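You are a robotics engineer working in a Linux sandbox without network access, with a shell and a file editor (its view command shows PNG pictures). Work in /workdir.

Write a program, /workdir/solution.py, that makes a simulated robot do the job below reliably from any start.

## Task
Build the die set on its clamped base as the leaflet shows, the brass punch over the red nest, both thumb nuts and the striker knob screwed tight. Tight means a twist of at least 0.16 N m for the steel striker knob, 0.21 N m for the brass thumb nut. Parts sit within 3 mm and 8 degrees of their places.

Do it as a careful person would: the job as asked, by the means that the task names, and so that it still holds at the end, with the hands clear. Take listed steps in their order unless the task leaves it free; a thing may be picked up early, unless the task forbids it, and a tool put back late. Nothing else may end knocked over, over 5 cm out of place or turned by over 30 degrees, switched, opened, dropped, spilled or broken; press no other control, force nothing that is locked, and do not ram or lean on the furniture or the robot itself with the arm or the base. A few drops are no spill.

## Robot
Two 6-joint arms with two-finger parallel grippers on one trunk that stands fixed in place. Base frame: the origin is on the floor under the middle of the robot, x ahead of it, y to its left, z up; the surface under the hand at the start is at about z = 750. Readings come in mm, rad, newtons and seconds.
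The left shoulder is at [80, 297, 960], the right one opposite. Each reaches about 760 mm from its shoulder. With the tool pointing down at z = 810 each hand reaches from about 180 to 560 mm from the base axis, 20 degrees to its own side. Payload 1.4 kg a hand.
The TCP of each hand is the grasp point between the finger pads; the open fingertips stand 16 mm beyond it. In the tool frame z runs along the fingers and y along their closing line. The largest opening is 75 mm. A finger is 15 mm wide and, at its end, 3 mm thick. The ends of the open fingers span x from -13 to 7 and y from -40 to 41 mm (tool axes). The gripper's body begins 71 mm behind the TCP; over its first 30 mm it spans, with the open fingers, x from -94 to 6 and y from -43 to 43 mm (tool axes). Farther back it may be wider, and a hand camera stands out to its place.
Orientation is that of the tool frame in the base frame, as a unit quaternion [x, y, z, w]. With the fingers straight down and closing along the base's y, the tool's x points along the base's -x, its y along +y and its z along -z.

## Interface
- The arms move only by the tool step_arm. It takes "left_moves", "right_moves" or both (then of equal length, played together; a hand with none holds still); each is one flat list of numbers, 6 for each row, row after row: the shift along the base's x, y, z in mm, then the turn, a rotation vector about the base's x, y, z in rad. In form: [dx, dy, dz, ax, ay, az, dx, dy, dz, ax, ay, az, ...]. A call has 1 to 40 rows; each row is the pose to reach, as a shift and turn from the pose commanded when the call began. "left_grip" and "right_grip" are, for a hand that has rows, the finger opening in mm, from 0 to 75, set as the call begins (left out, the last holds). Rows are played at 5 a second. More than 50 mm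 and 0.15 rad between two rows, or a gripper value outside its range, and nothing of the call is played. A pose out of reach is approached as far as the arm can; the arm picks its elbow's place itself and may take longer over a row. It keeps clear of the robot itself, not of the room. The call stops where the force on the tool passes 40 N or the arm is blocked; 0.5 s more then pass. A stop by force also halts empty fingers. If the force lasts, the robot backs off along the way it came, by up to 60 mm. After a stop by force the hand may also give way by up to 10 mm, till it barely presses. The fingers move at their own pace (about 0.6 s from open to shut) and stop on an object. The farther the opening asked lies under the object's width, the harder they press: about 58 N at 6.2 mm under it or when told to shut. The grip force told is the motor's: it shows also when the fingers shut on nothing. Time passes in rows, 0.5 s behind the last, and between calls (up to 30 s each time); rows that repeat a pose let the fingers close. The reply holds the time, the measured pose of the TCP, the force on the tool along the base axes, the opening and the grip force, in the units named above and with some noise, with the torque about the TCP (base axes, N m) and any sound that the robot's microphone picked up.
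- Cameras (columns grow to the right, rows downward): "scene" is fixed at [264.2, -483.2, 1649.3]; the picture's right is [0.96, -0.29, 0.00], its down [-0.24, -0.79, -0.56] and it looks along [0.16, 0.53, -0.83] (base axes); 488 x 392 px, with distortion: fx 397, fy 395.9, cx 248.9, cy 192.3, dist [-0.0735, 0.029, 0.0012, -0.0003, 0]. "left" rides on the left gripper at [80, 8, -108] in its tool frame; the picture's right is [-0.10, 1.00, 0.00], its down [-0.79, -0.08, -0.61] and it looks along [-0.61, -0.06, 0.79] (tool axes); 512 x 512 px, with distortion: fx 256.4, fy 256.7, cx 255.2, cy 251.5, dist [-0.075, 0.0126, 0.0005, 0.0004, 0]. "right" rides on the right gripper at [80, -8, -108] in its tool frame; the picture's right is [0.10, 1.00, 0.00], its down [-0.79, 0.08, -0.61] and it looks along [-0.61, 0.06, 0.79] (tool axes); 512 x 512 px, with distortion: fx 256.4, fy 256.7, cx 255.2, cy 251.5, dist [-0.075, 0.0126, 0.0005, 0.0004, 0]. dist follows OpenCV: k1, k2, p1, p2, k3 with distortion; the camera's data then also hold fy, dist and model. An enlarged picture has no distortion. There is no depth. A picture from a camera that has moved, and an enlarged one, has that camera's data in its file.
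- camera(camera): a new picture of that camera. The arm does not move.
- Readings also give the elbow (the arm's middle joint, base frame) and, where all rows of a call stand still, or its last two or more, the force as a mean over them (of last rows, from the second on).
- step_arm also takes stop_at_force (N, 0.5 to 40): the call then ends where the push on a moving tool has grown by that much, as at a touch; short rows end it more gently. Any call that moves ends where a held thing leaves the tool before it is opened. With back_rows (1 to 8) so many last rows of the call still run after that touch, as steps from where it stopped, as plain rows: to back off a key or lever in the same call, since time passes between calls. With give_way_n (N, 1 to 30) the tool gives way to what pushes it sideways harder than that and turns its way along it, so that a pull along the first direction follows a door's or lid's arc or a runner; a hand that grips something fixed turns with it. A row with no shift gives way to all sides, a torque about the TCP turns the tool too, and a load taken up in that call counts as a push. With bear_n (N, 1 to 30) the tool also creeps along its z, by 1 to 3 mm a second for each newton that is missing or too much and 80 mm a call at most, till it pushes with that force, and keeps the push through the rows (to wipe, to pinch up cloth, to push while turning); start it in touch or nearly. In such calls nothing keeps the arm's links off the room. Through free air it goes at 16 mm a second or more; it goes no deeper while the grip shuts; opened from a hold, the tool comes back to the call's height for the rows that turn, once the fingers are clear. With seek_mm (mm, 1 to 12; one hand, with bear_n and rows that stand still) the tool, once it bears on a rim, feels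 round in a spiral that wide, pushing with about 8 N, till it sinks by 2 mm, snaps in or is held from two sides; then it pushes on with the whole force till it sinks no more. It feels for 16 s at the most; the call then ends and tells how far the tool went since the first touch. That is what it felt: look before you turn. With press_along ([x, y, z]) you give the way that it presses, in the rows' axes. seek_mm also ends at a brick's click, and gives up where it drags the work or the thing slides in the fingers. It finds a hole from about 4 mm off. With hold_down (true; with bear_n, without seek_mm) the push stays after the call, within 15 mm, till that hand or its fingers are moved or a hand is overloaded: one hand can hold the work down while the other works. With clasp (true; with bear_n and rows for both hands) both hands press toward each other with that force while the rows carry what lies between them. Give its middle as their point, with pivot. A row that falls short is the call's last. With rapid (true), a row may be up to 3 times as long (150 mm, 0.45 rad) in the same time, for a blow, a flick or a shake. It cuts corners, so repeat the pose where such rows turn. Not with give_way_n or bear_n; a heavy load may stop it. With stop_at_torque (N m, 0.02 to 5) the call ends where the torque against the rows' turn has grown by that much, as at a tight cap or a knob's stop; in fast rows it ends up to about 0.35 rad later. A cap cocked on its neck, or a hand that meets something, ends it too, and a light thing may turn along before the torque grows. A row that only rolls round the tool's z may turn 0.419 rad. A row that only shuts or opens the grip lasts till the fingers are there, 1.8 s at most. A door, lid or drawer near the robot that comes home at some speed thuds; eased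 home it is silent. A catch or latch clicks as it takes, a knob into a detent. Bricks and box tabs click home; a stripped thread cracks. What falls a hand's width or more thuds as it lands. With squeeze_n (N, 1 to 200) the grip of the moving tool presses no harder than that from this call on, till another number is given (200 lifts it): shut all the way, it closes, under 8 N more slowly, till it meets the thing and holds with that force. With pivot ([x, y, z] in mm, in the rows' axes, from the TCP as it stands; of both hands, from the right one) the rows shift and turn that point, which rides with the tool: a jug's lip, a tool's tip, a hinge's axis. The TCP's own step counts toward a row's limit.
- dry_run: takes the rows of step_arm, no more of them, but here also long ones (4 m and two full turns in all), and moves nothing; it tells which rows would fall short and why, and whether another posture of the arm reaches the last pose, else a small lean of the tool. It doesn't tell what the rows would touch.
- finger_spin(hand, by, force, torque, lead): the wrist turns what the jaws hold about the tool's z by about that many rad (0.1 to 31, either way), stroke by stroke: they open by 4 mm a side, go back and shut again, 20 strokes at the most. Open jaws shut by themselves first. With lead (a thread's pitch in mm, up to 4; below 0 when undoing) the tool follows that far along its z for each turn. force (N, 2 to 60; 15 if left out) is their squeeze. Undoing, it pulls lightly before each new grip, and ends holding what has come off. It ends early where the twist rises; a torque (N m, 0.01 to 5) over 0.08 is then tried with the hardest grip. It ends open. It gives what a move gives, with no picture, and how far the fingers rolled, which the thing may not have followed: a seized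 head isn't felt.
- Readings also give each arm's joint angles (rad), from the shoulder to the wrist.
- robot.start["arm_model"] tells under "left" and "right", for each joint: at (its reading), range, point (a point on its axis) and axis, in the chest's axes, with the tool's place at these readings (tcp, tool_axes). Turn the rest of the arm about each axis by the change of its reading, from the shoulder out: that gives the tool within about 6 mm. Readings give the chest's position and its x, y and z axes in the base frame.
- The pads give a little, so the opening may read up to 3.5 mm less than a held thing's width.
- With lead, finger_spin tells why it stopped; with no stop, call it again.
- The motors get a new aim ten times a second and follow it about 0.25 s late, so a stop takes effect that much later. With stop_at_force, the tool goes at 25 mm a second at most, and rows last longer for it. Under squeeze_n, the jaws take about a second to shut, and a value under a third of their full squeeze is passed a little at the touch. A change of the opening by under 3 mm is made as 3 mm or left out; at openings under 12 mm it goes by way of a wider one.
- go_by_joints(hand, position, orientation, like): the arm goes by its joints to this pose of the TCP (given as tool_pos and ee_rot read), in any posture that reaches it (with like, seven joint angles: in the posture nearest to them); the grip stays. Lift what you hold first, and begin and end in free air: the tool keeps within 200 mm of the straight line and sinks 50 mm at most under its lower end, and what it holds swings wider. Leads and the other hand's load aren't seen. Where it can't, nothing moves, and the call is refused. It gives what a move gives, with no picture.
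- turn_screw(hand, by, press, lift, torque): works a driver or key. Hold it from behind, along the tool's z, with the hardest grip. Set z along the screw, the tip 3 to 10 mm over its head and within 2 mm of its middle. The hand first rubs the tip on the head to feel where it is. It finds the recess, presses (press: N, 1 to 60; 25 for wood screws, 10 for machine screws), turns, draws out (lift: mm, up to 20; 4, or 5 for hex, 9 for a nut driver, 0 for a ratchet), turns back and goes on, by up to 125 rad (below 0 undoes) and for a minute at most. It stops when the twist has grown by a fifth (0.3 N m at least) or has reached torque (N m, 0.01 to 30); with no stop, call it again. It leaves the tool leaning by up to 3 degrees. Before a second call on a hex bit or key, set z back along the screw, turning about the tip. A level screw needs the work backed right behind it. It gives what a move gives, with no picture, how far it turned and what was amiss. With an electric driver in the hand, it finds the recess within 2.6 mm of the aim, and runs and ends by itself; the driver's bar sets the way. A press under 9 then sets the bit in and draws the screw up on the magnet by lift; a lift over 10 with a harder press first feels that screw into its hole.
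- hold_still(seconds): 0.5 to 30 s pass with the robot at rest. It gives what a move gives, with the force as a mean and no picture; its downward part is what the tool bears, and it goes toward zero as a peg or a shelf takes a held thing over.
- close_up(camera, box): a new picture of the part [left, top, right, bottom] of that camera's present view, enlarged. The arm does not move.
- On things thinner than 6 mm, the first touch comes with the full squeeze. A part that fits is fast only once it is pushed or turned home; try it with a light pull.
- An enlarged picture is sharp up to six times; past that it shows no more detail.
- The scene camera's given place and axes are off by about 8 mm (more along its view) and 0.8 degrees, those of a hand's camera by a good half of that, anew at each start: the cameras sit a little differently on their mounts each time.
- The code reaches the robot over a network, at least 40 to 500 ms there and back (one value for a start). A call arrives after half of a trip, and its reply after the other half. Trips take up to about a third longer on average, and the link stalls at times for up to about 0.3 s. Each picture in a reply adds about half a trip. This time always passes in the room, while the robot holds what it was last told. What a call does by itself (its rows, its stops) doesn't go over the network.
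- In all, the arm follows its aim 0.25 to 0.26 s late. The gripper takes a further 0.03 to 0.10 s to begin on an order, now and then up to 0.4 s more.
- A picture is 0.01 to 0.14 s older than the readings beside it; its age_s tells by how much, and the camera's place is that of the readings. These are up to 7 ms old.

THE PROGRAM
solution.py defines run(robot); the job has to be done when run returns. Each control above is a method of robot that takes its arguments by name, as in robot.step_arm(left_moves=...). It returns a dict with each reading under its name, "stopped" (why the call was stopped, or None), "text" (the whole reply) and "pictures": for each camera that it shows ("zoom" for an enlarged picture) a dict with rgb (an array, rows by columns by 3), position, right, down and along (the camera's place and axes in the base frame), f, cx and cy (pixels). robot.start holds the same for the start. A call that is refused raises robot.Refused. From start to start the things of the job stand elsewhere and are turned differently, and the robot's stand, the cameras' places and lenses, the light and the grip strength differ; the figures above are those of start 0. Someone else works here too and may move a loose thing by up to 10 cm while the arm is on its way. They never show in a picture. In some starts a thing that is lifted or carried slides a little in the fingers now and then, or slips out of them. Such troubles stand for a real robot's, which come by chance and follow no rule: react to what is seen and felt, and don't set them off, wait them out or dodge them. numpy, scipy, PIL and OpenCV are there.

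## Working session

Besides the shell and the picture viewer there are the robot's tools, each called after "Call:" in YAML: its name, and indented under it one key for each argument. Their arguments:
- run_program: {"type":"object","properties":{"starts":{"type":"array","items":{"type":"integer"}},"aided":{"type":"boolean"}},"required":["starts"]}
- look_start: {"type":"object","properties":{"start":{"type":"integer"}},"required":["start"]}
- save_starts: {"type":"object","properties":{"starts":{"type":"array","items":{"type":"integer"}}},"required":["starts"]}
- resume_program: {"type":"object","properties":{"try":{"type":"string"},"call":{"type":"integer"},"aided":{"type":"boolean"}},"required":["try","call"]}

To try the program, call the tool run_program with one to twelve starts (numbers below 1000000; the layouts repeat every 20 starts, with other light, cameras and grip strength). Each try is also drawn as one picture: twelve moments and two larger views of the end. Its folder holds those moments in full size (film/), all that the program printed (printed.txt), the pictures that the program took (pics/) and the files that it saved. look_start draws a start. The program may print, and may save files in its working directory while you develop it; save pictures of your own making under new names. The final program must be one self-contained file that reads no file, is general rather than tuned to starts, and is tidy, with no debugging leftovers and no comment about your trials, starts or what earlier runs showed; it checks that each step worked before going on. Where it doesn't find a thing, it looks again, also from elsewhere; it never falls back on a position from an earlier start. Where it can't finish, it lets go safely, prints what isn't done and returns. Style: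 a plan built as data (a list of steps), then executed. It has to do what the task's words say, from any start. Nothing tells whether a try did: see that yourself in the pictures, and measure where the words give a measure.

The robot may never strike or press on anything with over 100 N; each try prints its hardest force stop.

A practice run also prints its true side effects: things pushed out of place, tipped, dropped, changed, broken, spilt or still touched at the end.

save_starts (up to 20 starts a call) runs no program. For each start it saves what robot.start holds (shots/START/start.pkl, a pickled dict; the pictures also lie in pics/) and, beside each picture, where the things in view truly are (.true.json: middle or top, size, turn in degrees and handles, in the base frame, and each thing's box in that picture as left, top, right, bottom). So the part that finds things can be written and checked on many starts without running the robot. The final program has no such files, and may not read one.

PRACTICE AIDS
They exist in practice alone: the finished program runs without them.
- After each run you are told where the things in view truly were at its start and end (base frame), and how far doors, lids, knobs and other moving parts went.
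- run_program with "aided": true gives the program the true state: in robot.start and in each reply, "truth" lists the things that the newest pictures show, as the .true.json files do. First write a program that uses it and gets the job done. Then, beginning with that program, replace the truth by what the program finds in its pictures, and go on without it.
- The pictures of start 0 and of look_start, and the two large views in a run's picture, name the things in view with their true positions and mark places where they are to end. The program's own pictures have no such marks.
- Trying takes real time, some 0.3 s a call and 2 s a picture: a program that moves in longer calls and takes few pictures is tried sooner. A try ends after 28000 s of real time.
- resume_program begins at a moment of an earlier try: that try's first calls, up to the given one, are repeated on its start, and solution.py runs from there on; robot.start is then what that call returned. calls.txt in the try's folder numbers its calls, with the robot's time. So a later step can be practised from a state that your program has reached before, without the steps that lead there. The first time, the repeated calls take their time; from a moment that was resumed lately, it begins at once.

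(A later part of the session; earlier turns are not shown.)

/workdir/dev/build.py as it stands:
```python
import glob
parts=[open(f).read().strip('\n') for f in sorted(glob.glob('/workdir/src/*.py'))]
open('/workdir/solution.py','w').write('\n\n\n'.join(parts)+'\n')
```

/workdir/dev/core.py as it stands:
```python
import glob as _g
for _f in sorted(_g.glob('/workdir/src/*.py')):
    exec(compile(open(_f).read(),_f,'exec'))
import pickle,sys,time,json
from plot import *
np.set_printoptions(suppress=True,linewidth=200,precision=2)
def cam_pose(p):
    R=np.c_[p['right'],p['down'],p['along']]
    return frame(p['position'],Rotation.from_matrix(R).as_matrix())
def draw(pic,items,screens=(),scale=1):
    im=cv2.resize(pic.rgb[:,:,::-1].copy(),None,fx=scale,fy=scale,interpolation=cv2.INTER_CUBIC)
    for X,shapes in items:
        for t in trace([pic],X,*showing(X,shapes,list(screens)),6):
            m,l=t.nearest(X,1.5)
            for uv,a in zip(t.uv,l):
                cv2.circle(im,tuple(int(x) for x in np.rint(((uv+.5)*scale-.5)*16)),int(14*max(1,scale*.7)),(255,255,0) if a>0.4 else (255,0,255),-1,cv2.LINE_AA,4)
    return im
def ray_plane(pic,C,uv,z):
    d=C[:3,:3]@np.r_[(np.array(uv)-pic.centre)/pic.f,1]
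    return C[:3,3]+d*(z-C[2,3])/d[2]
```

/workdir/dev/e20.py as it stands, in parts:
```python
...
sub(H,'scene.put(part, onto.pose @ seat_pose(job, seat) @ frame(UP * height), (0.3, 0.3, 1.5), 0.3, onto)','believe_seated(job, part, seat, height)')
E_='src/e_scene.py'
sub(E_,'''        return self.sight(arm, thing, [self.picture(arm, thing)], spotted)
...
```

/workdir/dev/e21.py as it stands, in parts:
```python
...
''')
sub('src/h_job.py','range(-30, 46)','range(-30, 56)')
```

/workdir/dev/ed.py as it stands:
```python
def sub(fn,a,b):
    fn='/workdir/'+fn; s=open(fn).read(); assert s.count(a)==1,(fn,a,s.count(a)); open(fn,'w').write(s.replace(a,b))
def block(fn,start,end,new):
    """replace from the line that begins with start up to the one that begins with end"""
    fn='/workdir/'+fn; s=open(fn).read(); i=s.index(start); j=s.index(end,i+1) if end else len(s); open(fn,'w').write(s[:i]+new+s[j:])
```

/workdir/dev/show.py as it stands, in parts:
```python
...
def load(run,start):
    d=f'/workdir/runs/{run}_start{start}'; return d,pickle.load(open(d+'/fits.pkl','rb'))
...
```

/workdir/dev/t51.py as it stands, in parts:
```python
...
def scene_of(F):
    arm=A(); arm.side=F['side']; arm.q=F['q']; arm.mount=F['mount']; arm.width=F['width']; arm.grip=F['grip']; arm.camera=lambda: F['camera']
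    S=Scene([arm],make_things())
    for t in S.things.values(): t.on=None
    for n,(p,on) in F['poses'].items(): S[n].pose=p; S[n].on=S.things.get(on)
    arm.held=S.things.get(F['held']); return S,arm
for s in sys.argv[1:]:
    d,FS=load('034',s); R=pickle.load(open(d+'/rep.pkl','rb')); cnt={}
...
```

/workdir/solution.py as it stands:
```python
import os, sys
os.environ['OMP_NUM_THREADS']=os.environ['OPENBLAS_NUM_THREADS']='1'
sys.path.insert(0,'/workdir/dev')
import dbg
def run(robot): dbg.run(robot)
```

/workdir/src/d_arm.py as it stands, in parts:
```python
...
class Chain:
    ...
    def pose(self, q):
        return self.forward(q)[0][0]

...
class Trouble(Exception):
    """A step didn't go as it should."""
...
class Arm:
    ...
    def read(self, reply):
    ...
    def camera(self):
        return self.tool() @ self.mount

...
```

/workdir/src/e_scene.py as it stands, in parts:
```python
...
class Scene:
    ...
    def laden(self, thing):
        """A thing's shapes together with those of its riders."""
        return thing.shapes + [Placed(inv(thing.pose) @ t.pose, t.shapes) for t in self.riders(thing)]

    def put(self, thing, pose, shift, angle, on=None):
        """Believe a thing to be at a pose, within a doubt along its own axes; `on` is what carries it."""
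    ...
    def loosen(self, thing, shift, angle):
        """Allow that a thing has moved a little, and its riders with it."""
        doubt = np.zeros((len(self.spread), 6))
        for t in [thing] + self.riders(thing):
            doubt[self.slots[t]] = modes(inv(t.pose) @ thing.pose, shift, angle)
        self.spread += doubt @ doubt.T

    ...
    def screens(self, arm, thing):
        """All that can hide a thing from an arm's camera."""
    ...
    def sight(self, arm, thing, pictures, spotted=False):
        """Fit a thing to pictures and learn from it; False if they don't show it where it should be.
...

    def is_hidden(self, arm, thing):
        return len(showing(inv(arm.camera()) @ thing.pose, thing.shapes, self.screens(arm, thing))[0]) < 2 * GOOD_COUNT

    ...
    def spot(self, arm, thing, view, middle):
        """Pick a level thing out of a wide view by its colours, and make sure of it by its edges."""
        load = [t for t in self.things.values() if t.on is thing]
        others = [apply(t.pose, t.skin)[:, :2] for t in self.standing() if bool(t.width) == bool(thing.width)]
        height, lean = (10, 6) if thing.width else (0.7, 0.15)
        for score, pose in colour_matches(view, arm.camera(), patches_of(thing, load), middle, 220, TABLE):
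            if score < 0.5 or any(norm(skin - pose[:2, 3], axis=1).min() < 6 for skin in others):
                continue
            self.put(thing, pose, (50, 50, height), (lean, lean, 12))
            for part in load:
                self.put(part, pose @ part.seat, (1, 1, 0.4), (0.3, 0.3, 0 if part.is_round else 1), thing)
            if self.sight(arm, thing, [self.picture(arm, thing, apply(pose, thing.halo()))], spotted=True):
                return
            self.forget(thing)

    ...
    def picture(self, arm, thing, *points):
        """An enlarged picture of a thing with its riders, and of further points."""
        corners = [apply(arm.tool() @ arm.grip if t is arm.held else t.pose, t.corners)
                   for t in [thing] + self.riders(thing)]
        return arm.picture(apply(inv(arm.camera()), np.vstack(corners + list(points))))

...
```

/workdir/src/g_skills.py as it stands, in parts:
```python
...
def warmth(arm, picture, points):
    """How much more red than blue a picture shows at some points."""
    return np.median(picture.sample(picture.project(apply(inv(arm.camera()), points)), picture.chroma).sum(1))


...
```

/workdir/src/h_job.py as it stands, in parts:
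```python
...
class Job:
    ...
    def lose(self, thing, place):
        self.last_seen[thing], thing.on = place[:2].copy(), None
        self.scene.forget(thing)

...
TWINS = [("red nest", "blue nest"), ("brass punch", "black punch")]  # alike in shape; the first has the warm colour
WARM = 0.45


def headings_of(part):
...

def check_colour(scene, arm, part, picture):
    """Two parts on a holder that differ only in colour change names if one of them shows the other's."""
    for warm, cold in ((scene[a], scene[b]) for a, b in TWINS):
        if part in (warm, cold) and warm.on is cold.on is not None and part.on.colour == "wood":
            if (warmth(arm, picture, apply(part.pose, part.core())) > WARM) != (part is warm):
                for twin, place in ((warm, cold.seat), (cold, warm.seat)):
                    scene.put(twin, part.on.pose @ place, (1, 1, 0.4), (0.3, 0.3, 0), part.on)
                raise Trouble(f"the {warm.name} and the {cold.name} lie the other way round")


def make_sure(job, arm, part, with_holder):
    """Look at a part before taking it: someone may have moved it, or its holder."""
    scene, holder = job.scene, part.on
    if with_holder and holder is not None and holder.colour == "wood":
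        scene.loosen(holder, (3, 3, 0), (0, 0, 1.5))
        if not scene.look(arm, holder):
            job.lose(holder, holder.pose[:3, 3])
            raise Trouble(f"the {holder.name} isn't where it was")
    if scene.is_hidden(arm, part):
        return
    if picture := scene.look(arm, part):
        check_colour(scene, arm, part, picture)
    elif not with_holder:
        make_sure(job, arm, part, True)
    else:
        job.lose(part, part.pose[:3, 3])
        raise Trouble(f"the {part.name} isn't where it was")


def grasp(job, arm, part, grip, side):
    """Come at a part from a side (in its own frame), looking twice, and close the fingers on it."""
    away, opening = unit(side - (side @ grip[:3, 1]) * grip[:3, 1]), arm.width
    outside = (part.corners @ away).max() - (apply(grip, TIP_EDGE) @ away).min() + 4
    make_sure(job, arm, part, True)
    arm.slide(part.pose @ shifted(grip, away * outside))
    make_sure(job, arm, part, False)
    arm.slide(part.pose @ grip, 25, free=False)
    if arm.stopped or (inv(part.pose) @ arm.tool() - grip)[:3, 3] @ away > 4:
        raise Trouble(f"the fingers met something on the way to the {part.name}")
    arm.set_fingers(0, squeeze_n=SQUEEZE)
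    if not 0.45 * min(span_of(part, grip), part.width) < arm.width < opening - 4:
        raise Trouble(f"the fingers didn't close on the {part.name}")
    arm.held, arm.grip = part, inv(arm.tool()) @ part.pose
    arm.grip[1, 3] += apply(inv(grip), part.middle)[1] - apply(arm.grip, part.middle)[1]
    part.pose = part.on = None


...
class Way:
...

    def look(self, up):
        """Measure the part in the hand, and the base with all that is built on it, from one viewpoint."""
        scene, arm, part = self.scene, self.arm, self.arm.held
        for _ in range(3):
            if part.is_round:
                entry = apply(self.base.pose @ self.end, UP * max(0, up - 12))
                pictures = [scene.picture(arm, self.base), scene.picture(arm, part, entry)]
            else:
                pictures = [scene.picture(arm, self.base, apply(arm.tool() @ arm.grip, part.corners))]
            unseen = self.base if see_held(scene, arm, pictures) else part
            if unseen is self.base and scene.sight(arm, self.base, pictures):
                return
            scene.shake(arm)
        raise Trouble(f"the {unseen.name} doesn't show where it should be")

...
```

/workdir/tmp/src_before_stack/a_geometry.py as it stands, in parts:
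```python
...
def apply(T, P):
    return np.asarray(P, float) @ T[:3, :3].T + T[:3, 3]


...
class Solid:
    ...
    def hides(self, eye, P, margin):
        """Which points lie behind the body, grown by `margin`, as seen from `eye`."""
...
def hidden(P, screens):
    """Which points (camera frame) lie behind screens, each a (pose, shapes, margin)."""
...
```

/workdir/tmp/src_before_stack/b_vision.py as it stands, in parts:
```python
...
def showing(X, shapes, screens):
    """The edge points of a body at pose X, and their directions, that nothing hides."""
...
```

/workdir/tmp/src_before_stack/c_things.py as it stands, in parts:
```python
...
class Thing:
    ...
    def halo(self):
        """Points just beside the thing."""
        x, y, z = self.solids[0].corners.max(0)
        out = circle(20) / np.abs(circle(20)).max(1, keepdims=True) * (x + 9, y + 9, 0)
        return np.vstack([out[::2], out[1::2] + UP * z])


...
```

```bash
cd /workdir/dev; cat > e22.py <<'E'
from ed import *
H='src/h_job.py'; S='src/e_scene.py'
block(S,'    def is_hidden','    def look','''    def shown(self, arm, thing):
        """The share of the edges of a thing and its riders that nothing else hides."""
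        X, shapes = inv(arm.camera()) @ thing.pose, self.laden(thing)
        return len(showing(X, shapes, self.screens(arm, thing))[0]) / len(showing(X, shapes, [])[0])

''')
sub(S,'''            if self.sight(arm, thing, [self.picture(arm, thing, apply(pose, thing.halo()))], spotted=True):
                return
''','''            halo = apply(pose, thing.halo())
            if self.shown(arm, thing) > 0.6 and self.sight(arm, thing, [self.picture(arm, thing, halo)], spotted=True):
                return
''')
block(H,'def check_colour','def grasp','''def check_colour(scene, arm, part, picture):
    """Two parts on a holder that differ only in colour change names if one of them shows the other's."""
    core = apply(part.pose, part.core())
    if hidden(apply(inv(arm.camera()), core), scene.screens(arm, part)).any():
        return
    for warm, cold in ((scene[a], scene[b]) for a, b in TWINS):
        if part in (warm, cold) and warm.on is cold.on and (warmth(arm, picture, core) > WARM) != (part is warm):
            for twin, place in ((warm, cold.seat), (cold, warm.seat)):
                scene.put(twin, part.on.pose @ place, (1, 1, 0.4), (0.3, 0.3, 0), part.on)
            raise Trouble(f"the {warm.name} and the {cold.name} lie the other way round")


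def check_holder(job, arm, part):
    """See that a part's holder stands where it was, with the part or without it."""
    scene, holder = job.scene, part.on
    scene.loosen(holder, (3, 3, 0), (0, 0, 1.5))
    if scene.shown(arm, holder) < IN_VIEW or scene.look(arm, holder):
        return
    part.on = None
    seen, part.on = scene.look(arm, holder), holder
    if not seen:
        job.lose(holder, holder.pose[:3, 3])
        raise Trouble(f"the {holder.name} isn't where it was")


def make_sure(job, arm, part, with_holder):
    """Look at a part before taking it: someone may have moved it, or its holder."""
    scene, on_holder = job.scene, part.on is not None and part.on.colour == "wood"
    if with_holder and on_holder:
        check_holder(job, arm, part)
    if scene.shown(arm, part) < IN_VIEW:
        return
    if picture := scene.look(arm, part):
        if on_holder:
            check_colour(scene, arm, part, picture)
    elif not with_holder:
        make_sure(job, arm, part, True)
    else:
        job.lose(part, part.pose[:3, 3])
        raise Trouble(f"the {part.name} isn't where it was")


''')
sub(H,'WARM = 0.45\n','''WARM = 0.45
IN_VIEW = 0.35  # the share of a thing that has to show for a look to tell anything
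''')
E
python3 e22.py; cat > t57.py <<'E'
from show import *
import glob,collections
exec(open('t51.py').read().split('for s in sys')[0])
W=collections.defaultdict(list)
for d in sorted(glob.glob('/workdir/runs/03[45]*/fits.pkl')):
    FS=pickle.load(open(d,'rb'))
    for i,F in enumerate(FS):
        if F.get('by')!='sight' or F['held'] or F['name']=='base': continue
        S,arm=scene_of(F); th=S[F['name']]
        if th.on is not None and th.on.name=='base': continue
        W[th.name.split()[-1]+(' first' if F['call']<35 else '')].append((round(S.shown(arm,th),2),round(F['share'],2),d[18:-9].replace('start',''),i))
for k,v in sorted(W.items()): v.sort(); print(k,len(v),'median',v[len(v)//2][0],v[:6])
E
python3 t57.py
```

```text
block 78 median 1.0 [(0.22, np.float64(0.43), '259', 98), (0.79, np.float64(0.79), '246', 111), (0.81, np.float64(0.77), '241', 106), (0.81, np.float64(0.82), '242', 97), (0.88, np.float64(0.69), '239', 110), (0.89, np.float64(0.73), '219', 105)]
block first 58 median 0.38 [(0.15, np.float64(0.42), '251', 3), (0.16, np.float64(0.31), '216', 5), (0.18, np.float64(0.54), '241', 3), (0.19, np.float64(0.2), '246', 7), (0.19, np.float64(0.32), '212', 3), (0.19, np.float64(0.44), '246', 5)]
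board 199 median 1.0 [(0.79, np.float64(0.68), '243', 34), (0.84, np.float64(0.71), '242', 37), (0.86, np.float64(0.7), '214', 36), (0.86, np.float64(0.71), '215', 36), (0.86, np.float64(0.72), '213', 32), (0.86, np.float64(0.77), '246', 51)]
board first 31 median 1.0 [(0.92, np.float64(0.77), '235', 4), (0.93, np.float64(0.67), '215', 4), (0.93, np.float64(0.73), '239', 4), (0.94, np.float64(0.82), '250', 4), (0.95, np.float64(0.69), '251', 2), (0.95, np.float64(0.79), '259', 4)]
bush 101 median 1.0 [(1.0, np.float64(0.03), '248', 62), (1.0, np.float64(0.82), '248', 68), (1.0, np.float64(0.82), '248', 72), (1.0, np.float64(0.84), '248', 71), (1.0, np.float64(0.85), '245', 95), (1.0, np.float64(0.86), '239', 66)]
knob 85 median 1.0 [(0.76, np.float64(0.77), '239', 170), (0.77, np.float64(0.76), '219', 167), (0.83, np.float64(0.72), '245', 192), (0.84, np.float64(0.79), '248', 174), (0.85, np.float64(0.71), '250', 169), (0.85, np.float64(0.74), '251', 163)]
nest 96 median 1.0 [(1.0, np.float64(0.02), '246', 32), (1.0, np.float64(0.02), '246', 34), (1.0, np.float64(0.73), '218', 29), (1.0, np.float64(0.74), '239', 29), (1.0, np.float64(0.74), '248', 28), (1.0, np.float64(0.74), '254', 31)]
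nest first 4 median 1.0 [(1.0, np.float64(0.75), '243', 15), (1.0, np.float64(0.77), '219', 16), (1.0, np.float64(0.82), '243', 16), (1.0, np.float64(0.84), '245', 16)]
nut 102 median 1.0 [(1.0, np.float64(0.06), '213', 153), (1.0, np.float64(0.06), '213', 155), (1.0, np.float64(0.11), '221', 132), (1.0, np.float64(0.11), '221', 134), (1.0, np.float64(0.15), '241', 147), (1.0, np.float64(0.81), '241', 156)]
plate 100 median 1.0 [(0.73, np.float64(0.88), '246', 135), (1.0, np.float64(0.74), '217', 120), (1.0, np.float64(0.77), '214', 124), (1.0, np.float64(0.79), '212', 120), (1.0, np.float64(0.8), '251', 114), (1.0, np.float64(0.82), '250', 123)]
punch 123 median 0.64 [(0.33, np.float64(0.6), '259', 102), (0.34, np.float64(0.57), '259', 107), (0.49, np.float64(0.84), '224', 111), (0.5, np.float64(0.88), '214', 107), (0.53, np.float64(0.81), '218', 135), (0.57, np.float64(0.84), '251', 105)]
rest 47 median 1.0 [(1.0, np.float64(0.67), '248', 126), (1.0, np.float64(0.67), '251', 113), (1.0, np.float64(0.68), '212', 118), (1.0, np.float64(0.69), '217', 118), (1.0, np.float64(0.69), '219', 117), (1.0, np.float64(0.69), '239', 120)]
rest first 39 median 0.92 [(0.46, np.float64(0.42), '259', 7), (0.49, np.float64(0.41), '242', 8), (0.51, np.float64(0.85), '219', 7), (0.57, np.float64(0.09), '212', 8), (0.57, np.float64(0.26), '259', 8), (0.57, np.float64(0.42), '239', 7)]
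spring 101 median 1.0 [(0.96, np.float64(0.76), '221', 36), (1.0, np.float64(0.67), '243', 36), (1.0, np.float64(0.69), '245', 51), (1.0, np.float64(0.7), '243', 35), (1.0, np.float64(0.71), '215', 50), (1.0, np.float64(0.72), '212', 51)]
```

```bash
cd /workdir/dev; export OMP_NUM_THREADS=1; (python3 mock.py 19 14 > ../tmp/m1.txt 2>&1 & python3 mock.py 1 15 > ../tmp/m2.txt 2>&1; wait); cat ../tmp/m1.txt ../tmp/m2.txt; cd ..; python3 dev/build.py; awk 'length>120' solution.py; python3 -m pyflakes solution.py 2>&1 | head; python3 - <<'E'
import ast,re
s=open('/workdir/solution.py').read(); t=ast.parse(s)
names=[n.name for n in ast.walk(t) if isinstance(n,(ast.FunctionDef,ast.ClassDef))]+[x.id for n in t.body if isinstance(n,ast.Assign) for y in n.targets for x in ast.walk(y) if isinstance(x,ast.Name)]
print([n for n in set(names) if len(re.findall(r'\b'+n+r'\b',s))<2], len(s.split('\n')))
print(re.findall(r'open\(|truth|pickle|import os',s))
E
cp solution.py dev/safe3.py
```

```text
19 918 392 ['The die set is built.\n'] ('49 40 20 34 20 29 29 29 24 29 19 30 54', {})
14 923 389 ['The die set is built.\n'] ('49 39 20 34 19 29 29 44 30 30 20 29 39', {})
1 941 392 ['The die set is built.\n'] ('49 40 20 34 20 30 29 34 25 29 19 29 44', {})
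15 909 389 ['The die set is built.\n'] ('49 39 29 44 24 40 19 34 39 19 24 44 35', {})
python3.13: No module named pyflakes
[] 1926
[]
```

Call:
run_program:
  starts: [312,313,314,315,316,317,318,319,320,321,322,323]

```text
start 312: the program ran to its end; ended at 1708 s after 768 calls; force stops 0; side effects: none; picture: runs/036_start312/film.png
truly, at the start (base frame, mm): silver punch plate middle [565.0, -203.0, 772.0], turned -96.0 degrees; green backing plate middle [650.0, -212.0, 771.0], turned -96.0 degrees; red nest middle [381.0, 207.0, 771.0], turned -100.0 degrees; yellow die spring middle [522.0, 298.0, 789.0], turned -100.0 degrees; bronze bush middle [501.0, 184.0, 774.0], turned -100.0 degrees; brass punch middle [593.0, -62.0, 775.0], turned -93.0 degrees; blue nest middle [400.0, 317.0, 771.0], turned -100.0 degrees; yellow die spring middle [513.0, 241.0, 789.0], turned -100.0 degrees; bronze bush middle [442.0, 194.0, 774.0], turned -100.0 degrees; black punch middle [599.0, 48.0, 775.0], turned -93.0 degrees; steel striker knob middle [596.0, -7.0, 789.0], turned -93.0 degrees; brass thumb nut middle [461.0, 309.0, 766.0], turned -100.0 degrees; brass thumb nut middle [452.0, 251.0, 766.0], turned -100.0 degrees; steel weight middle [460.0, 490.0, 759.0], turned -90.0 degrees; steel weight middle [460.0, 546.0, 759.0], turned -90.0 degrees; steel weight middle [460.0, 434.0, 759.0], turned -90.0 degrees
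truly, at the end (base frame, mm): silver punch plate middle [485.0, 10.0, 842.0], turned -90.0 degrees; green backing plate middle [484.0, 10.0, 863.0], turned -90.0 degrees; red nest middle [484.0, 33.0, 772.0], turned -101.0 degrees; yellow die spring middle [484.0, 74.0, 798.0], turned -160.0 degrees; bronze bush middle [484.0, -54.0, 843.0], turned -150.0 degrees; brass punch middle [484.0, 33.0, 839.0], turned -120.0 degrees; blue nest middle [484.0, -13.0, 772.0], turned 170.0 degrees; yellow die spring middle [484.0, -54.0, 798.0], turned -160.0 degrees; bronze bush middle [484.0, 74.0, 843.0], turned -169.0 degrees; black punch middle [485.0, -14.0, 839.0], turned -139.0 degrees; steel striker knob middle [484.0, 10.0, 874.0], turned -129.0 degrees; brass thumb nut middle [484.0, -54.0, 876.0], turned -126.0 degrees; brass thumb nut middle [484.0, 74.0, 876.0], turned -82.0 degrees; steel weight middle [460.0, 434.0, 759.0], turned -90.0 degrees; wooden peg board middle [450.0, 252.0, 763.0], turned -100.0 degrees; steel weight middle [460.0, 490.0, 759.0], turned -90.0 degrees
The die set is built.

start 313: the program ran to its end; ended at 1752 s after 746 calls; force stops 0; side effects: none; picture: runs/036_start313/film.png
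truly, at the start (base frame, mm): silver punch plate middle [537.0, -204.0, 772.0], turned -125.0 degrees; green backing plate middle [607.0, -252.0, 771.0], turned -125.0 degrees; red nest middle [398.0, 218.0, 771.0], turned -118.0 degrees; yellow die spring middle [561.0, 261.0, 789.0], turned -118.0 degrees; bronze bush middle [505.0, 159.0, 774.0], turned -118.0 degrees; brass punch middle [613.0, -36.0, 775.0], turned -83.0 degrees; blue nest middle [450.0, 317.0, 771.0], turned -118.0 degrees; yellow die spring middle [534.0, 210.0, 789.0], turned -118.0 degrees; bronze bush middle [452.0, 187.0, 774.0], turned -118.0 degrees; black punch middle [601.0, 74.0, 775.0], turned -83.0 degrees; steel striker knob middle [607.0, 19.0, 789.0], turned -83.0 degrees; brass thumb nut middle [506.0, 290.0, 766.0], turned -118.0 degrees; brass thumb nut middle [479.0, 239.0, 766.0], turned -118.0 degrees; plate rest middle [574.0, -229.0, 758.0], turned -125.0 degrees; steel weight middle [460.0, 490.0, 759.0], turned -90.0 degrees; steel weight middle [460.0, 546.0, 759.0], turned -90.0 degrees
truly, at the end (base frame, mm): silver punch plate middle [485.0, 11.0, 842.0], turned -90.0 degrees; green backing plate middle [484.0, 10.0, 863.0], turned -90.0 degrees; red nest middle [484.0, 33.0, 772.0], turned -40.0 degrees; yellow die spring middle [484.0, 74.0, 798.0], turned -149.0 degrees; bronze bush middle [484.0, -54.0, 843.0], turned -149.0 degrees; brass punch middle [485.0, 33.0, 839.0], turned -140.0 degrees; blue nest middle [484.0, -13.0, 772.0], turned -140.0 degrees; yellow die spring middle [484.0, -54.0, 798.0], turned -129.0 degrees; bronze bush middle [484.0, 74.0, 843.0], turned -169.0 degrees; steel striker knob middle [484.0, 10.0, 874.0], turned -69.0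 degrees; brass thumb nut middle [484.0, -54.0, 876.0], turned -150.0 degrees; brass thumb nut middle [484.0, 74.0, 876.0], turned -86.0 degrees; steel weight middle [460.0, 434.0, 759.0], turned -90.0 degrees; wooden peg board middle [477.0, 240.0, 763.0], turned -118.0 degrees; steel weight middle [460.0, 490.0, 759.0], turned -90.0 degrees; gold collar middle [520.0, 434.0, 758.0], turned -90.0 degrees
The die set is built.

start 314: the program ran to its end; ended at 1852 s after 851 calls; force stops 0; side effects: none; picture: runs/036_start314/film.png
truly, at the start (base frame, mm): silver punch plate middle [458.0, -275.0, 772.0], turned -86.0 degrees; green backing plate middle [543.0, -269.0, 771.0], turned -86.0 degrees; red nest middle [385.0, 154.0, 771.0], turned -61.0 degrees; yellow die spring middle [439.0, 313.0, 789.0], turned -61.0 degrees; bronze bush middle [493.0, 210.0, 774.0], turned -61.0 degrees; brass punch middle [633.0, -14.0, 775.0], turned -68.0 degrees; blue nest middle [331.0, 252.0, 771.0], turned -61.0 degrees; yellow die spring middle [467.0, 262.0, 789.0], turned -61.0 degrees; bronze bush middle [440.0, 182.0, 774.0], turned -61.0 degrees; black punch middle [592.0, 88.0, 775.0], turned -68.0 degrees; steel striker knob middle [612.0, 37.0, 789.0], turned -68.0 degrees; brass thumb nut middle [384.0, 283.0, 766.0], turned -61.0 degrees; brass thumb nut middle [412.0, 232.0, 766.0], turned -61.0 degrees; plate rest middle [503.0, -272.0, 758.0], turned -86.0 degrees; wooden peg board middle [410.0, 231.0, 763.0], turned -61.0 degrees; steel weight middle [460.0, 434.0, 759.0], turned -90.0 degrees
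truly, at the end (base frame, mm): silver punch plate middle [484.0, 10.0, 842.0], turned 90.0 degrees; green backing plate middle [485.0, 10.0, 863.0], turned 90.0 degrees; red nest middle [484.0, 33.0, 772.0], turned -108.0 degrees; yellow die spring middle [484.0, 74.0, 798.0], turned -84.0 degrees; bronze bush middle [484.0, -54.0, 843.0], turned -71.0 degrees; brass punch middle [485.0, 33.0, 839.0], turned -130.0 degrees; blue nest middle [485.0, -13.0, 772.0], turned -82.0 degrees; yellow die spring middle [484.0, -55.0, 798.0], turned -91.0 degrees; bronze bush middle [484.0, 74.0, 843.0], turned -100.0 degrees; black punch middle [484.0, -13.0, 839.0], turned -129.0 degrees; steel striker knob middle [485.0, 10.0, 874.0], turned -69.0 degrees; brass thumb nut middle [484.0, -54.0, 876.0], turned -65.0 degrees; brass thumb nut middle [484.0, 74.0, 876.0], turned -17.0 degrees; wooden peg board middle [411.0, 231.0, 763.0], turned -61.0 degrees; steel weight middle [460.0, 434.0, 759.0], turned -90.0 degrees; steel weight middle [460.0, 490.0, 759.0], turned -90.0 degrees
The die set is built.

start 315: the program ran to its end; ended at 1777 s after 758 calls; force stops 0; side effects: none; picture: runs/036_start315/film.png
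truly, at the start (base frame, mm): silver punch plate middle [433.0, -302.0, 772.0], turned -105.0 degrees; green backing plate middle [515.0, -325.0, 771.0], turned -105.0 degrees; red nest middle [406.0, 114.0, 771.0], turned -89.0 degrees; yellow die spring middle [529.0, 229.0, 789.0], turned -89.0 degrees; bronze bush middle [529.0, 113.0, 774.0], turned -89.0 degrees; brass punch middle [651.0, -199.0, 775.0], turned -77.0 degrees; blue nest middle [405.0, 226.0, 771.0], turned -89.0 degrees; yellow die spring middle [530.0, 171.0, 789.0], turned -89.0 degrees; bronze bush middle [469.0, 112.0, 774.0], turned -89.0 degrees; black punch middle [626.0, -92.0, 775.0], turned -77.0 degrees; steel striker knob middle [638.0, -145.0, 789.0], turned -77.0 degrees; brass thumb nut middle [467.0, 228.0, 766.0], turned -89.0 degrees; brass thumb nut middle [468.0, 170.0, 766.0], turned -89.0 degrees; wooden peg board middle [466.0, 170.0, 763.0], turned -89.0 degrees; steel weight middle [460.0, 334.0, 759.0], turned -90.0 degrees; plate rest middle [477.0, -314.0, 758.0], turned -105.0 degrees
truly, at the end (base frame, mm): silver punch plate middle [483.0, -91.0, 842.0], turned -90.0 degrees; green backing plate middle [484.0, -91.0, 863.0], turned -90.0 degrees; red nest middle [485.0, -67.0, 772.0], turned -160.0 degrees; yellow die spring middle [484.0, -26.0, 798.0], turned -93.0 degrees; bronze bush middle [484.0, -154.0, 843.0], turned -170.0 degrees; brass punch middle [484.0, -68.0, 839.0], turned -100.0 degrees; blue nest middle [484.0, -113.0, 772.0], turned -112.0 degrees; yellow die spring middle [485.0, -154.0, 798.0], turned -90.0 degrees; bronze bush middle [484.0, -26.0, 843.0], turned -101.0 degrees; black punch middle [483.0, -113.0, 839.0], turned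 -180.0 degrees; steel striker knob middle [484.0, -91.0, 874.0], turned -106.0 degrees; brass thumb nut middle [484.0, -154.0, 876.0], turned -106.0 degrees; brass thumb nut middle [484.0, -26.0, 876.0], turned -111.0 degrees; steel weight middle [460.0, 334.0, 759.0], turned -90.0 degrees; steel weight middle [460.0, 390.0, 759.0], turned -90.0 degrees; steel weight middle [460.0, 446.0, 759.0], turned -90.0 degrees
The die set is built.

start 316: the program ran to its end; ended at 1840 s after 825 calls; force stops 0; side effects: none; picture: runs/036_start316/film.png
truly, at the start (base frame, mm): silver punch plate middle [496.0, -282.0, 772.0], turned -56.0 degrees; green backing plate middle [566.0, -234.0, 771.0], turned -56.0 degrees; red nest middle [406.0, 204.0, 771.0], turned -106.0 degrees; yellow die spring middle [557.0, 279.0, 789.0], turned -106.0 degrees; bronze bush middle [523.0, 169.0, 774.0], turned -106.0 degrees; brass punch middle [630.0, -62.0, 775.0], turned -90.0 degrees; blue nest middle [437.0, 312.0, 771.0], turned -106.0 degrees; yellow die spring middle [541.0, 224.0, 789.0], turned -106.0 degrees; bronze bush middle [465.0, 185.0, 774.0], turned -106.0 degrees; black punch middle [630.0, 48.0, 775.0], turned -90.0 degrees; steel striker knob middle [630.0, -7.0, 789.0], turned -90.0 degrees; brass thumb nut middle [497.0, 297.0, 766.0], turned -106.0 degrees; brass thumb nut middle [481.0, 241.0, 766.0], turned -106.0 degrees; plate rest middle [533.0, -256.0, 758.0], turned -56.0 degrees; wooden peg board middle [479.0, 242.0, 763.0], turned -106.0 degrees; steel weight middle [460.0, 434.0, 759.0], turned -90.0 degrees
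truly, at the end (base frame, mm): silver punch plate middle [484.0, 10.0, 842.0], turned 90.0 degrees; green backing plate middle [484.0, 10.0, 863.0], turned 90.0 degrees; red nest middle [483.0, 33.0, 772.0], turned 12.0 degrees; yellow die spring middle [484.0, 74.0, 798.0], turned -109.0 degrees; bronze bush middle [484.0, -54.0, 843.0], turned -131.0 degrees; brass punch middle [484.0, 33.0, 839.0], turned -129.0 degrees; blue nest middle [485.0, -13.0, 772.0], turned -100.0 degrees; yellow die spring middle [484.0, -54.0, 798.0], turned -90.0 degrees; bronze bush middle [484.0, 74.0, 843.0], turned -128.0 degrees; steel striker knob middle [484.0, 10.0, 874.0], turned -134.0 degrees; brass thumb nut middle [484.0, -54.0, 876.0], turned -85.0 degrees; brass thumb nut middle [484.0, 74.0, 876.0], turned -66.0 degrees; steel weight middle [460.0, 434.0, 759.0], turned -90.0 degrees; wooden peg board middle [479.0, 241.0, 763.0], turned -106.0 degrees; steel weight middle [460.0, 490.0, 759.0], turned -90.0 degrees; gold collar middle [520.0, 434.0, 758.0], turned -90.0 degrees
The die set is built.

start 317: the program ran to its end; ended at 1688 s after 756 calls; force stops 0; side effects: none; picture: runs/036_start317/film.png
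truly, at the start (base frame, mm): silver punch plate middle [536.0, -221.0, 772.0], turned -92.0 degrees; green backing plate middle [621.0, -225.0, 771.0], turned -92.0 degrees; red nest middle [350.0, 211.0, 771.0], turned -106.0 degrees; yellow die spring middle [500.0, 286.0, 789.0], turned -106.0 degrees; bronze bush middle [466.0, 175.0, 774.0], turned -106.0 degrees; brass punch middle [627.0, -33.0, 775.0], turned -74.0 degrees; blue nest middle [380.0, 318.0, 771.0], turned -106.0 degrees; yellow die spring middle [484.0, 230.0, 789.0], turned -106.0 degrees; bronze bush middle [409.0, 192.0, 774.0], turned -106.0 degrees; black punch middle [597.0, 73.0, 775.0], turned -74.0 degrees; steel striker knob middle [612.0, 20.0, 789.0], turned -74.0 degrees; brass thumb nut middle [441.0, 303.0, 766.0], turned -106.0 degrees; brass thumb nut middle [425.0, 247.0, 766.0], turned -106.0 degrees; plate rest middle [581.0, -223.0, 758.0], turned -92.0 degrees; wooden peg board middle [423.0, 248.0, 763.0], turned -106.0 degrees; steel weight middle [460.0, 434.0, 759.0], turned -90.0 degrees
truly, at the end (base frame, mm): silver punch plate middle [484.0, 10.0, 842.0], turned -90.0 degrees; green backing plate middle [484.0, 9.0, 863.0], turned -90.0 degrees; red nest middle [484.0, 33.0, 772.0], turned -101.0 degrees; yellow die spring middle [484.0, 74.0, 798.0], turned 165.0 degrees; bronze bush middle [484.0, -54.0, 843.0], turned -89.0 degrees; brass punch middle [484.0, 33.0, 839.0], turned -130.0 degrees; blue nest middle [484.0, -13.0, 772.0], turned -179.0 degrees; yellow die spring middle [484.0, -54.0, 798.0], turned 120.0 degrees; bronze bush middle [484.0, 74.0, 843.0], turned -89.0 degrees; black punch middle [484.0, -12.0, 839.0], turned -130.0 degrees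; steel striker knob middle [484.0, 9.0, 874.0], turned -66.0 degrees; brass thumb nut middle [484.0, -54.0, 876.0], turned -86.0 degrees; brass thumb nut middle [484.0, 74.0, 876.0], turned -35.0 degrees; wooden peg board middle [423.0, 248.0, 763.0], turned -106.0 degrees; steel weight middle [460.0, 434.0, 759.0], turned -90.0 degrees; steel weight middle [460.0, 490.0, 759.0], turned -90.0 degrees
The die set is built.

start 318: the program ran to its end; ended at 1661 s after 741 calls; force stops 0; side effects: none; picture: runs/036_start318/film.png
truly, at the start (base frame, mm): silver punch plate middle [428.0, -232.0, 772.0], turned -99.0 degrees; green backing plate middle [512.0, -246.0, 771.0], turned -99.0 degrees; red nest middle [418.0, 160.0, 771.0], turned -91.0 degrees; yellow die spring middle [544.0, 272.0, 789.0], turned -91.0 degrees; bronze bush middle [540.0, 156.0, 774.0], turned -91.0 degrees; brass punch middle [648.0, -4.0, 775.0], turned -76.0 degrees; blue nest middle [420.0, 272.0, 771.0], turned -91.0 degrees; yellow die spring middle [543.0, 214.0, 789.0], turned -91.0 degrees; bronze bush middle [480.0, 157.0, 774.0], turned -91.0 degrees; black punch middle [621.0, 102.0, 775.0], turned -76.0 degrees; steel striker knob middle [635.0, 49.0, 789.0], turned -76.0 degrees; brass thumb nut middle [482.0, 273.0, 766.0], turned -91.0 degrees; brass thumb nut middle [481.0, 215.0, 766.0], turned -91.0 degrees; plate rest middle [472.0, -239.0, 758.0], turned -99.0 degrees; wooden peg board middle [479.0, 215.0, 763.0], turned -91.0 degrees; tall tan sleeve middle [479.0, -682.0, 766.0], turned -81.0 degrees
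truly, at the end (base frame, mm): silver punch plate middle [485.0, 10.0, 842.0], turned -90.0 degrees; green backing plate middle [484.0, 10.0, 863.0], turned -90.0 degrees; red nest middle [484.0, 33.0, 772.0], turned -11.0 degrees; yellow die spring middle [484.0, 74.0, 798.0], turned -120.0 degrees; bronze bush middle [484.0, -54.0, 843.0], turned -141.0 degrees; blue nest middle [484.0, -13.0, 772.0], turned -119.0 degrees; yellow die spring middle [484.0, -54.0, 798.0], turned -115.0 degrees; bronze bush middle [484.0, 74.0, 843.0], turned -161.0 degrees; black punch middle [484.0, -13.0, 839.0], turned -131.0 degrees; steel striker knob middle [484.0, 10.0, 874.0], turned -31.0 degrees; brass thumb nut middle [484.0, -54.0, 876.0], turned -118.0 degrees; brass thumb nut middle [484.0, 74.0, 876.0], turned -63.0 degrees; steel weight middle [460.0, 434.0, 759.0], turned -90.0 degrees; steel weight middle [460.0, 490.0, 759.0], turned -90.0 degrees; wooden peg board middle [479.0, 215.0, 763.0], turned -91.0 degrees; plate rest middle [472.0, -239.0, 758.0], turned -99.0 degrees
The die set is built.

start 319: the program ran to its end; ended at 1749 s after 762 calls; force stops 0; side effects: none; picture: runs/036_start319/film.png
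truly, at the start (base frame, mm): silver punch plate middle [556.0, -225.0, 772.0], turned -92.0 degrees; green backing plate middle [641.0, -228.0, 771.0], turned -92.0 degrees; red nest middle [446.0, 194.0, 771.0], turned -95.0 degrees; yellow die spring middle [579.0, 297.0, 789.0], turned -95.0 degrees; bronze bush middle [568.0, 182.0, 774.0], turned -95.0 degrees; brass punch middle [570.0, -18.0, 775.0], turned -85.0 degrees; blue nest middle [455.0, 305.0, 771.0], turned -95.0 degrees; yellow die spring middle [574.0, 239.0, 789.0], turned -95.0 degrees; bronze bush middle [508.0, 187.0, 774.0], turned -95.0 degrees; black punch middle [561.0, 92.0, 775.0], turned -85.0 degrees; steel striker knob middle [566.0, 37.0, 789.0], turned -85.0 degrees; brass thumb nut middle [517.0, 302.0, 766.0], turned -95.0 degrees; brass thumb nut middle [513.0, 244.0, 766.0], turned -95.0 degrees; plate rest middle [601.0, -226.0, 758.0], turned -92.0 degrees; steel weight middle [460.0, 490.0, 759.0], turned -90.0 degrees; steel weight middle [460.0, 546.0, 759.0], turned -90.0 degrees
truly, at the end (base frame, mm): silver punch plate middle [484.0, 10.0, 842.0], turned -90.0 degrees; green backing plate middle [484.0, 10.0, 863.0], turned -90.0 degrees; red nest middle [484.0, 33.0, 772.0], turned -10.0 degrees; yellow die spring middle [484.0, 74.0, 798.0], turned -129.0 degrees; bronze bush middle [484.0, -54.0, 843.0], turned -130.0 degrees; brass punch middle [485.0, 33.0, 839.0], turned -89.0 degrees; blue nest middle [484.0, -13.0, 772.0], turned -119.0 degrees; yellow die spring middle [484.0, -54.0, 798.0], turned -91.0 degrees; bronze bush middle [484.0, 74.0, 843.0], turned -150.0 degrees; black punch middle [484.0, -13.0, 839.0], turned -121.0 degrees; steel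 striker knob middle [484.0, 10.0, 874.0], turned 9.0 degrees; brass thumb nut middle [484.0, -54.0, 876.0], turned -106.0 degrees; brass thumb nut middle [484.0, 74.0, 876.0], turned -64.0 degrees; steel weight middle [460.0, 434.0, 759.0], turned -90.0 degrees; steel weight middle [460.0, 490.0, 759.0], turned -90.0 degrees; wooden peg board middle [511.0, 245.0, 763.0], turned -95.0 degrees
The die set is built.

start 320: the program ran to its end; ended at 1959 s after 802 calls; force stops 0; side effects: none; picture: runs/036_start320/film.png
truly, at the start (base frame, mm): silver punch plate middle [475.0, -261.0, 772.0], turned -61.0 degrees; green backing plate middle [550.0, -220.0, 771.0], turned -61.0 degrees; red nest middle [406.0, 131.0, 771.0], turned -64.0 degrees; yellow die spring middle [469.0, 287.0, 789.0], turned -64.0 degrees; bronze bush middle [517.0, 181.0, 774.0], turned -64.0 degrees; brass punch middle [619.0, -8.0, 775.0], turned -85.0 degrees; blue nest middle [358.0, 232.0, 771.0], turned -64.0 degrees; yellow die spring middle [494.0, 235.0, 789.0], turned -64.0 degrees; bronze bush middle [463.0, 156.0, 774.0], turned -64.0 degrees; black punch middle [610.0, 101.0, 775.0], turned -85.0 degrees; steel striker knob middle [614.0, 47.0, 789.0], turned -85.0 degrees; brass thumb nut middle [413.0, 260.0, 766.0], turned -64.0 degrees; brass thumb nut middle [438.0, 208.0, 766.0], turned -64.0 degrees; plate rest middle [515.0, -239.0, 758.0], turned -61.0 degrees; wooden peg board middle [436.0, 207.0, 763.0], turned -64.0 degrees; steel weight middle [460.0, 434.0, 759.0], turned -90.0 degrees
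truly, at the end (base frame, mm): silver punch plate middle [485.0, 10.0, 842.0], turned 90.0 degrees; green backing plate middle [484.0, 11.0, 863.0], turned 90.0 degrees; red nest middle [484.0, 33.0, 772.0], turned 0.0 degrees; yellow die spring middle [484.0, 74.0, 798.0], turned -50.0 degrees; bronze bush middle [484.0, -54.0, 843.0], turned -30.0 degrees; blue nest middle [485.0, -13.0, 772.0], turned -81.0 degrees; yellow die spring middle [484.0, -54.0, 798.0], turned -49.0 degrees; bronze bush middle [484.0, 74.0, 843.0], turned -152.0 degrees; black punch middle [485.0, -12.0, 839.0], turned -151.0 degrees; steel striker knob middle [484.0, 11.0, 874.0], turned -113.0 degrees; brass thumb nut middle [484.0, -54.0, 876.0], turned 175.0 degrees; brass thumb nut middle [484.0, 74.0, 876.0], turned -134.0 degrees; steel weight middle [460.0, 434.0, 759.0], turned -90.0 degrees; wooden peg board middle [436.0, 207.0, 763.0], turned -64.0 degrees; steel weight middle [460.0, 490.0, 759.0], turned -90.0 degrees; plate rest middle [515.0, -239.0, 758.0], turned -61.0 degrees
first bush on its spring: the first bush isn't where it was
The die set is built.

start 321: the program ran to its end; ended at 1924 s after 792 calls; force stops 0; side effects: none; picture: runs/036_start321/film.png
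truly, at the start (base frame, mm): silver punch plate middle [442.0, -250.0, 772.0], turned -105.0 degrees; green backing plate middle [524.0, -272.0, 771.0], turned -105.0 degrees; red nest middle [349.0, 220.0, 771.0], turned -103.0 degrees; yellow die spring middle [495.0, 304.0, 789.0], turned -103.0 degrees; bronze bush middle [468.0, 191.0, 774.0], turned -103.0 degrees; brass punch middle [585.0, -16.0, 775.0], turned -83.0 degrees; blue nest middle [374.0, 329.0, 771.0], turned -103.0 degrees; yellow die spring middle [482.0, 247.0, 789.0], turned -103.0 degrees; bronze bush middle [409.0, 204.0, 774.0], turned -103.0 degrees; black punch middle [572.0, 93.0, 775.0], turned -83.0 degrees; steel striker knob middle [579.0, 38.0, 789.0], turned -83.0 degrees; brass thumb nut middle [435.0, 317.0, 766.0], turned -103.0 degrees; brass thumb nut middle [422.0, 261.0, 766.0], turned -103.0 degrees; plate rest middle [486.0, -262.0, 758.0], turned -105.0 degrees; wooden peg board middle [420.0, 261.0, 763.0], turned -103.0 degrees; punch block middle [579.0, 38.0, 767.0], turned -83.0 degrees
truly, at the end (base frame, mm): silver punch plate middle [485.0, 9.0, 842.0], turned -90.0 degrees; green backing plate middle [484.0, 9.0, 863.0], turned -90.0 degrees; red nest middle [484.0, 33.0, 772.0], turned 11.0 degrees; yellow die spring middle [483.0, 74.0, 798.0], turned -120.0 degrees; bronze bush middle [484.0, -54.0, 843.0], turned -131.0 degrees; blue nest middle [485.0, -13.0, 772.0], turned -111.0 degrees; yellow die spring middle [484.0, -55.0, 798.0], turned -140.0 degrees; bronze bush middle [484.0, 74.0, 843.0], turned -139.0 degrees; black punch middle [485.0, -13.0, 839.0], turned -155.0 degrees; steel striker knob middle [484.0, 9.0, 874.0], turned -64.0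 degrees; brass thumb nut middle [484.0, -54.0, 876.0], turned -167.0 degrees; brass thumb nut middle [484.0, 74.0, 876.0], turned -77.0 degrees; wooden peg board middle [420.0, 261.0, 763.0], turned -103.0 degrees; steel weight middle [460.0, 434.0, 759.0], turned -90.0 degrees; plate rest middle [486.0, -262.0, 758.0], turned -105.0 degrees; steel weight middle [460.0, 490.0, 759.0], turned -90.0 degrees
silver plate on the bushes: the silver plate slipped out of the fingers
second thumb nut on its post: the second nut isn't where it was
The die set is built.

start 322: the program ran to its end; ended at 1876 s after 761 calls; force stops 0; side effects: none; picture: runs/036_start322/film.png
truly, at the start (base frame, mm): silver punch plate middle [484.0, -225.0, 772.0], turned -105.0 degrees; green backing plate middle [566.0, -247.0, 771.0], turned -105.0 degrees; red nest middle [375.0, 193.0, 771.0], turned -82.0 degrees; yellow die spring middle [481.0, 324.0, 789.0], turned -82.0 degrees; bronze bush middle [496.0, 209.0, 774.0], turned -82.0 degrees; brass punch middle [608.0, 69.0, 775.0], turned -78.0 degrees; blue nest middle [359.0, 304.0, 771.0], turned -82.0 degrees; yellow die spring middle [490.0, 266.0, 789.0], turned -82.0 degrees; bronze bush middle [437.0, 200.0, 774.0], turned -82.0 degrees; black punch middle [587.0, 176.0, 775.0], turned -78.0 degrees; steel striker knob middle [597.0, 122.0, 789.0], turned -78.0 degrees; brass thumb nut middle [420.0, 315.0, 766.0], turned -82.0 degrees; brass thumb nut middle [428.0, 257.0, 766.0], turned -82.0 degrees; plate rest middle [527.0, -237.0, 758.0], turned -105.0 degrees; wooden peg board middle [426.0, 257.0, 763.0], turned -82.0 degrees; steel weight middle [460.0, 434.0, 759.0], turned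 -90.0 degrees
truly, at the end (base frame, mm): silver punch plate middle [484.0, 10.0, 842.0], turned -90.0 degrees; green backing plate middle [484.0, 10.0, 863.0], turned -90.0 degrees; red nest middle [484.0, 33.0, 772.0], turned 41.0 degrees; yellow die spring middle [484.0, 74.0, 798.0], turned -91.0 degrees; bronze bush middle [484.0, -54.0, 843.0], turned -100.0 degrees; brass punch middle [484.0, 32.0, 839.0], turned -69.0 degrees; blue nest middle [484.0, -13.0, 772.0], turned -125.0 degrees; yellow die spring middle [484.0, -54.0, 798.0], turned -69.0 degrees; bronze bush middle [484.0, 74.0, 843.0], turned -109.0 degrees; black punch middle [484.0, -13.0, 839.0], turned -90.0 degrees; steel striker knob middle [484.0, 10.0, 874.0], turned -105.0 degrees; brass thumb nut middle [484.0, -54.0, 876.0], turned -92.0 degrees; brass thumb nut middle [484.0, 74.0, 876.0], turned -46.0 degrees; wooden peg board middle [426.0, 257.0, 763.0], turned -82.0 degrees; steel weight middle [460.0, 434.0, 759.0], turned -90.0 degrees; steel weight middle [460.0, 490.0, 759.0], turned -90.0 degrees
blue nest in the pocket by the blue dot: the blue nest isn't where it was
brass punch over the red nest: the brass punch and the black punch lie the other way round
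The die set is built.

start 323: the program ran to its end; ended at 1939 s after 815 calls; force stops 0; side effects: none; picture: runs/036_start323/film.png
truly, at the start (base frame, mm): silver punch plate middle [356.0, -241.0, 772.0], turned -58.0 degrees; green backing plate middle [428.0, -195.0, 771.0], turned -58.0 degrees; red nest middle [438.0, 165.0, 771.0], turned -62.0 degrees; yellow die spring middle [495.0, 323.0, 789.0], turned -62.0 degrees; bronze bush middle [547.0, 220.0, 774.0], turned -62.0 degrees; brass punch middle [665.0, -65.0, 775.0], turned -66.0 degrees; blue nest middle [386.0, 264.0, 771.0], turned -62.0 degrees; yellow die spring middle [522.0, 272.0, 789.0], turned -62.0 degrees; bronze bush middle [494.0, 192.0, 774.0], turned -62.0 degrees; black punch middle [621.0, 36.0, 775.0], turned -66.0 degrees; steel striker knob middle [643.0, -15.0, 789.0], turned -66.0 degrees; brass thumb nut middle [440.0, 294.0, 766.0], turned -62.0 degrees; brass thumb nut middle [467.0, 243.0, 766.0], turned -62.0 degrees; plate rest middle [394.0, -217.0, 758.0], turned -58.0 degrees; steel weight middle [460.0, 490.0, 759.0], turned -90.0 degrees; steel weight middle [460.0, 546.0, 759.0], turned -90.0 degrees
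truly, at the end (base frame, mm): silver punch plate middle [484.0, 10.0, 842.0], turned 90.0 degrees; green backing plate middle [484.0, 10.0, 863.0], turned 90.0 degrees; red nest middle [484.0, 33.0, 772.0], turned -60.0 degrees; yellow die spring middle [484.0, 74.0, 798.0], turned -160.0 degrees; bronze bush middle [484.0, -54.0, 843.0], turned -31.0 degrees; blue nest middle [484.0, -13.0, 772.0], turned 172.0 degrees; yellow die spring middle [484.0, -55.0, 798.0], turned 153.0 degrees; black punch middle [484.0, -12.0, 839.0], turned -120.0 degrees; steel striker knob middle [484.0, 10.0, 874.0], turned -89.0 degrees; brass thumb nut middle [484.0, -54.0, 876.0], turned -180.0 degrees; brass thumb nut middle [484.0, 74.0, 876.0], turned 5.0 degrees; plate rest middle [394.0, -217.0, 758.0], turned -58.0 degrees; steel weight middle [460.0, 434.0, 759.0], turned -90.0 degrees; wooden peg board middle [465.0, 242.0, 763.0], turned -62.0 degrees; steel weight middle [460.0, 490.0, 759.0], turned -90.0 degrees; gold collar middle [520.0, 434.0, 758.0], turned -90.0 degrees
second spring on its post: the second spring slipped out of the fingers
second spring on its post: the second spring isn't where it was
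second thumb nut on its post: the second nut slipped out of the fingers
The die set is built.
```

```bash
cd /workdir && cmp solution.py dev/safe3.py && echo same && ls runs | tail -15 && ls runs/036_start323
```

```text
same
035_start251
035_start254
035_start259
036_start312
036_start313
036_start314
036_start315
036_start316
036_start317
036_start318
036_start319
036_start320
036_start321
036_start322
036_start323
calls.txt
film
film.png
pics
printed.txt
solution.py
```

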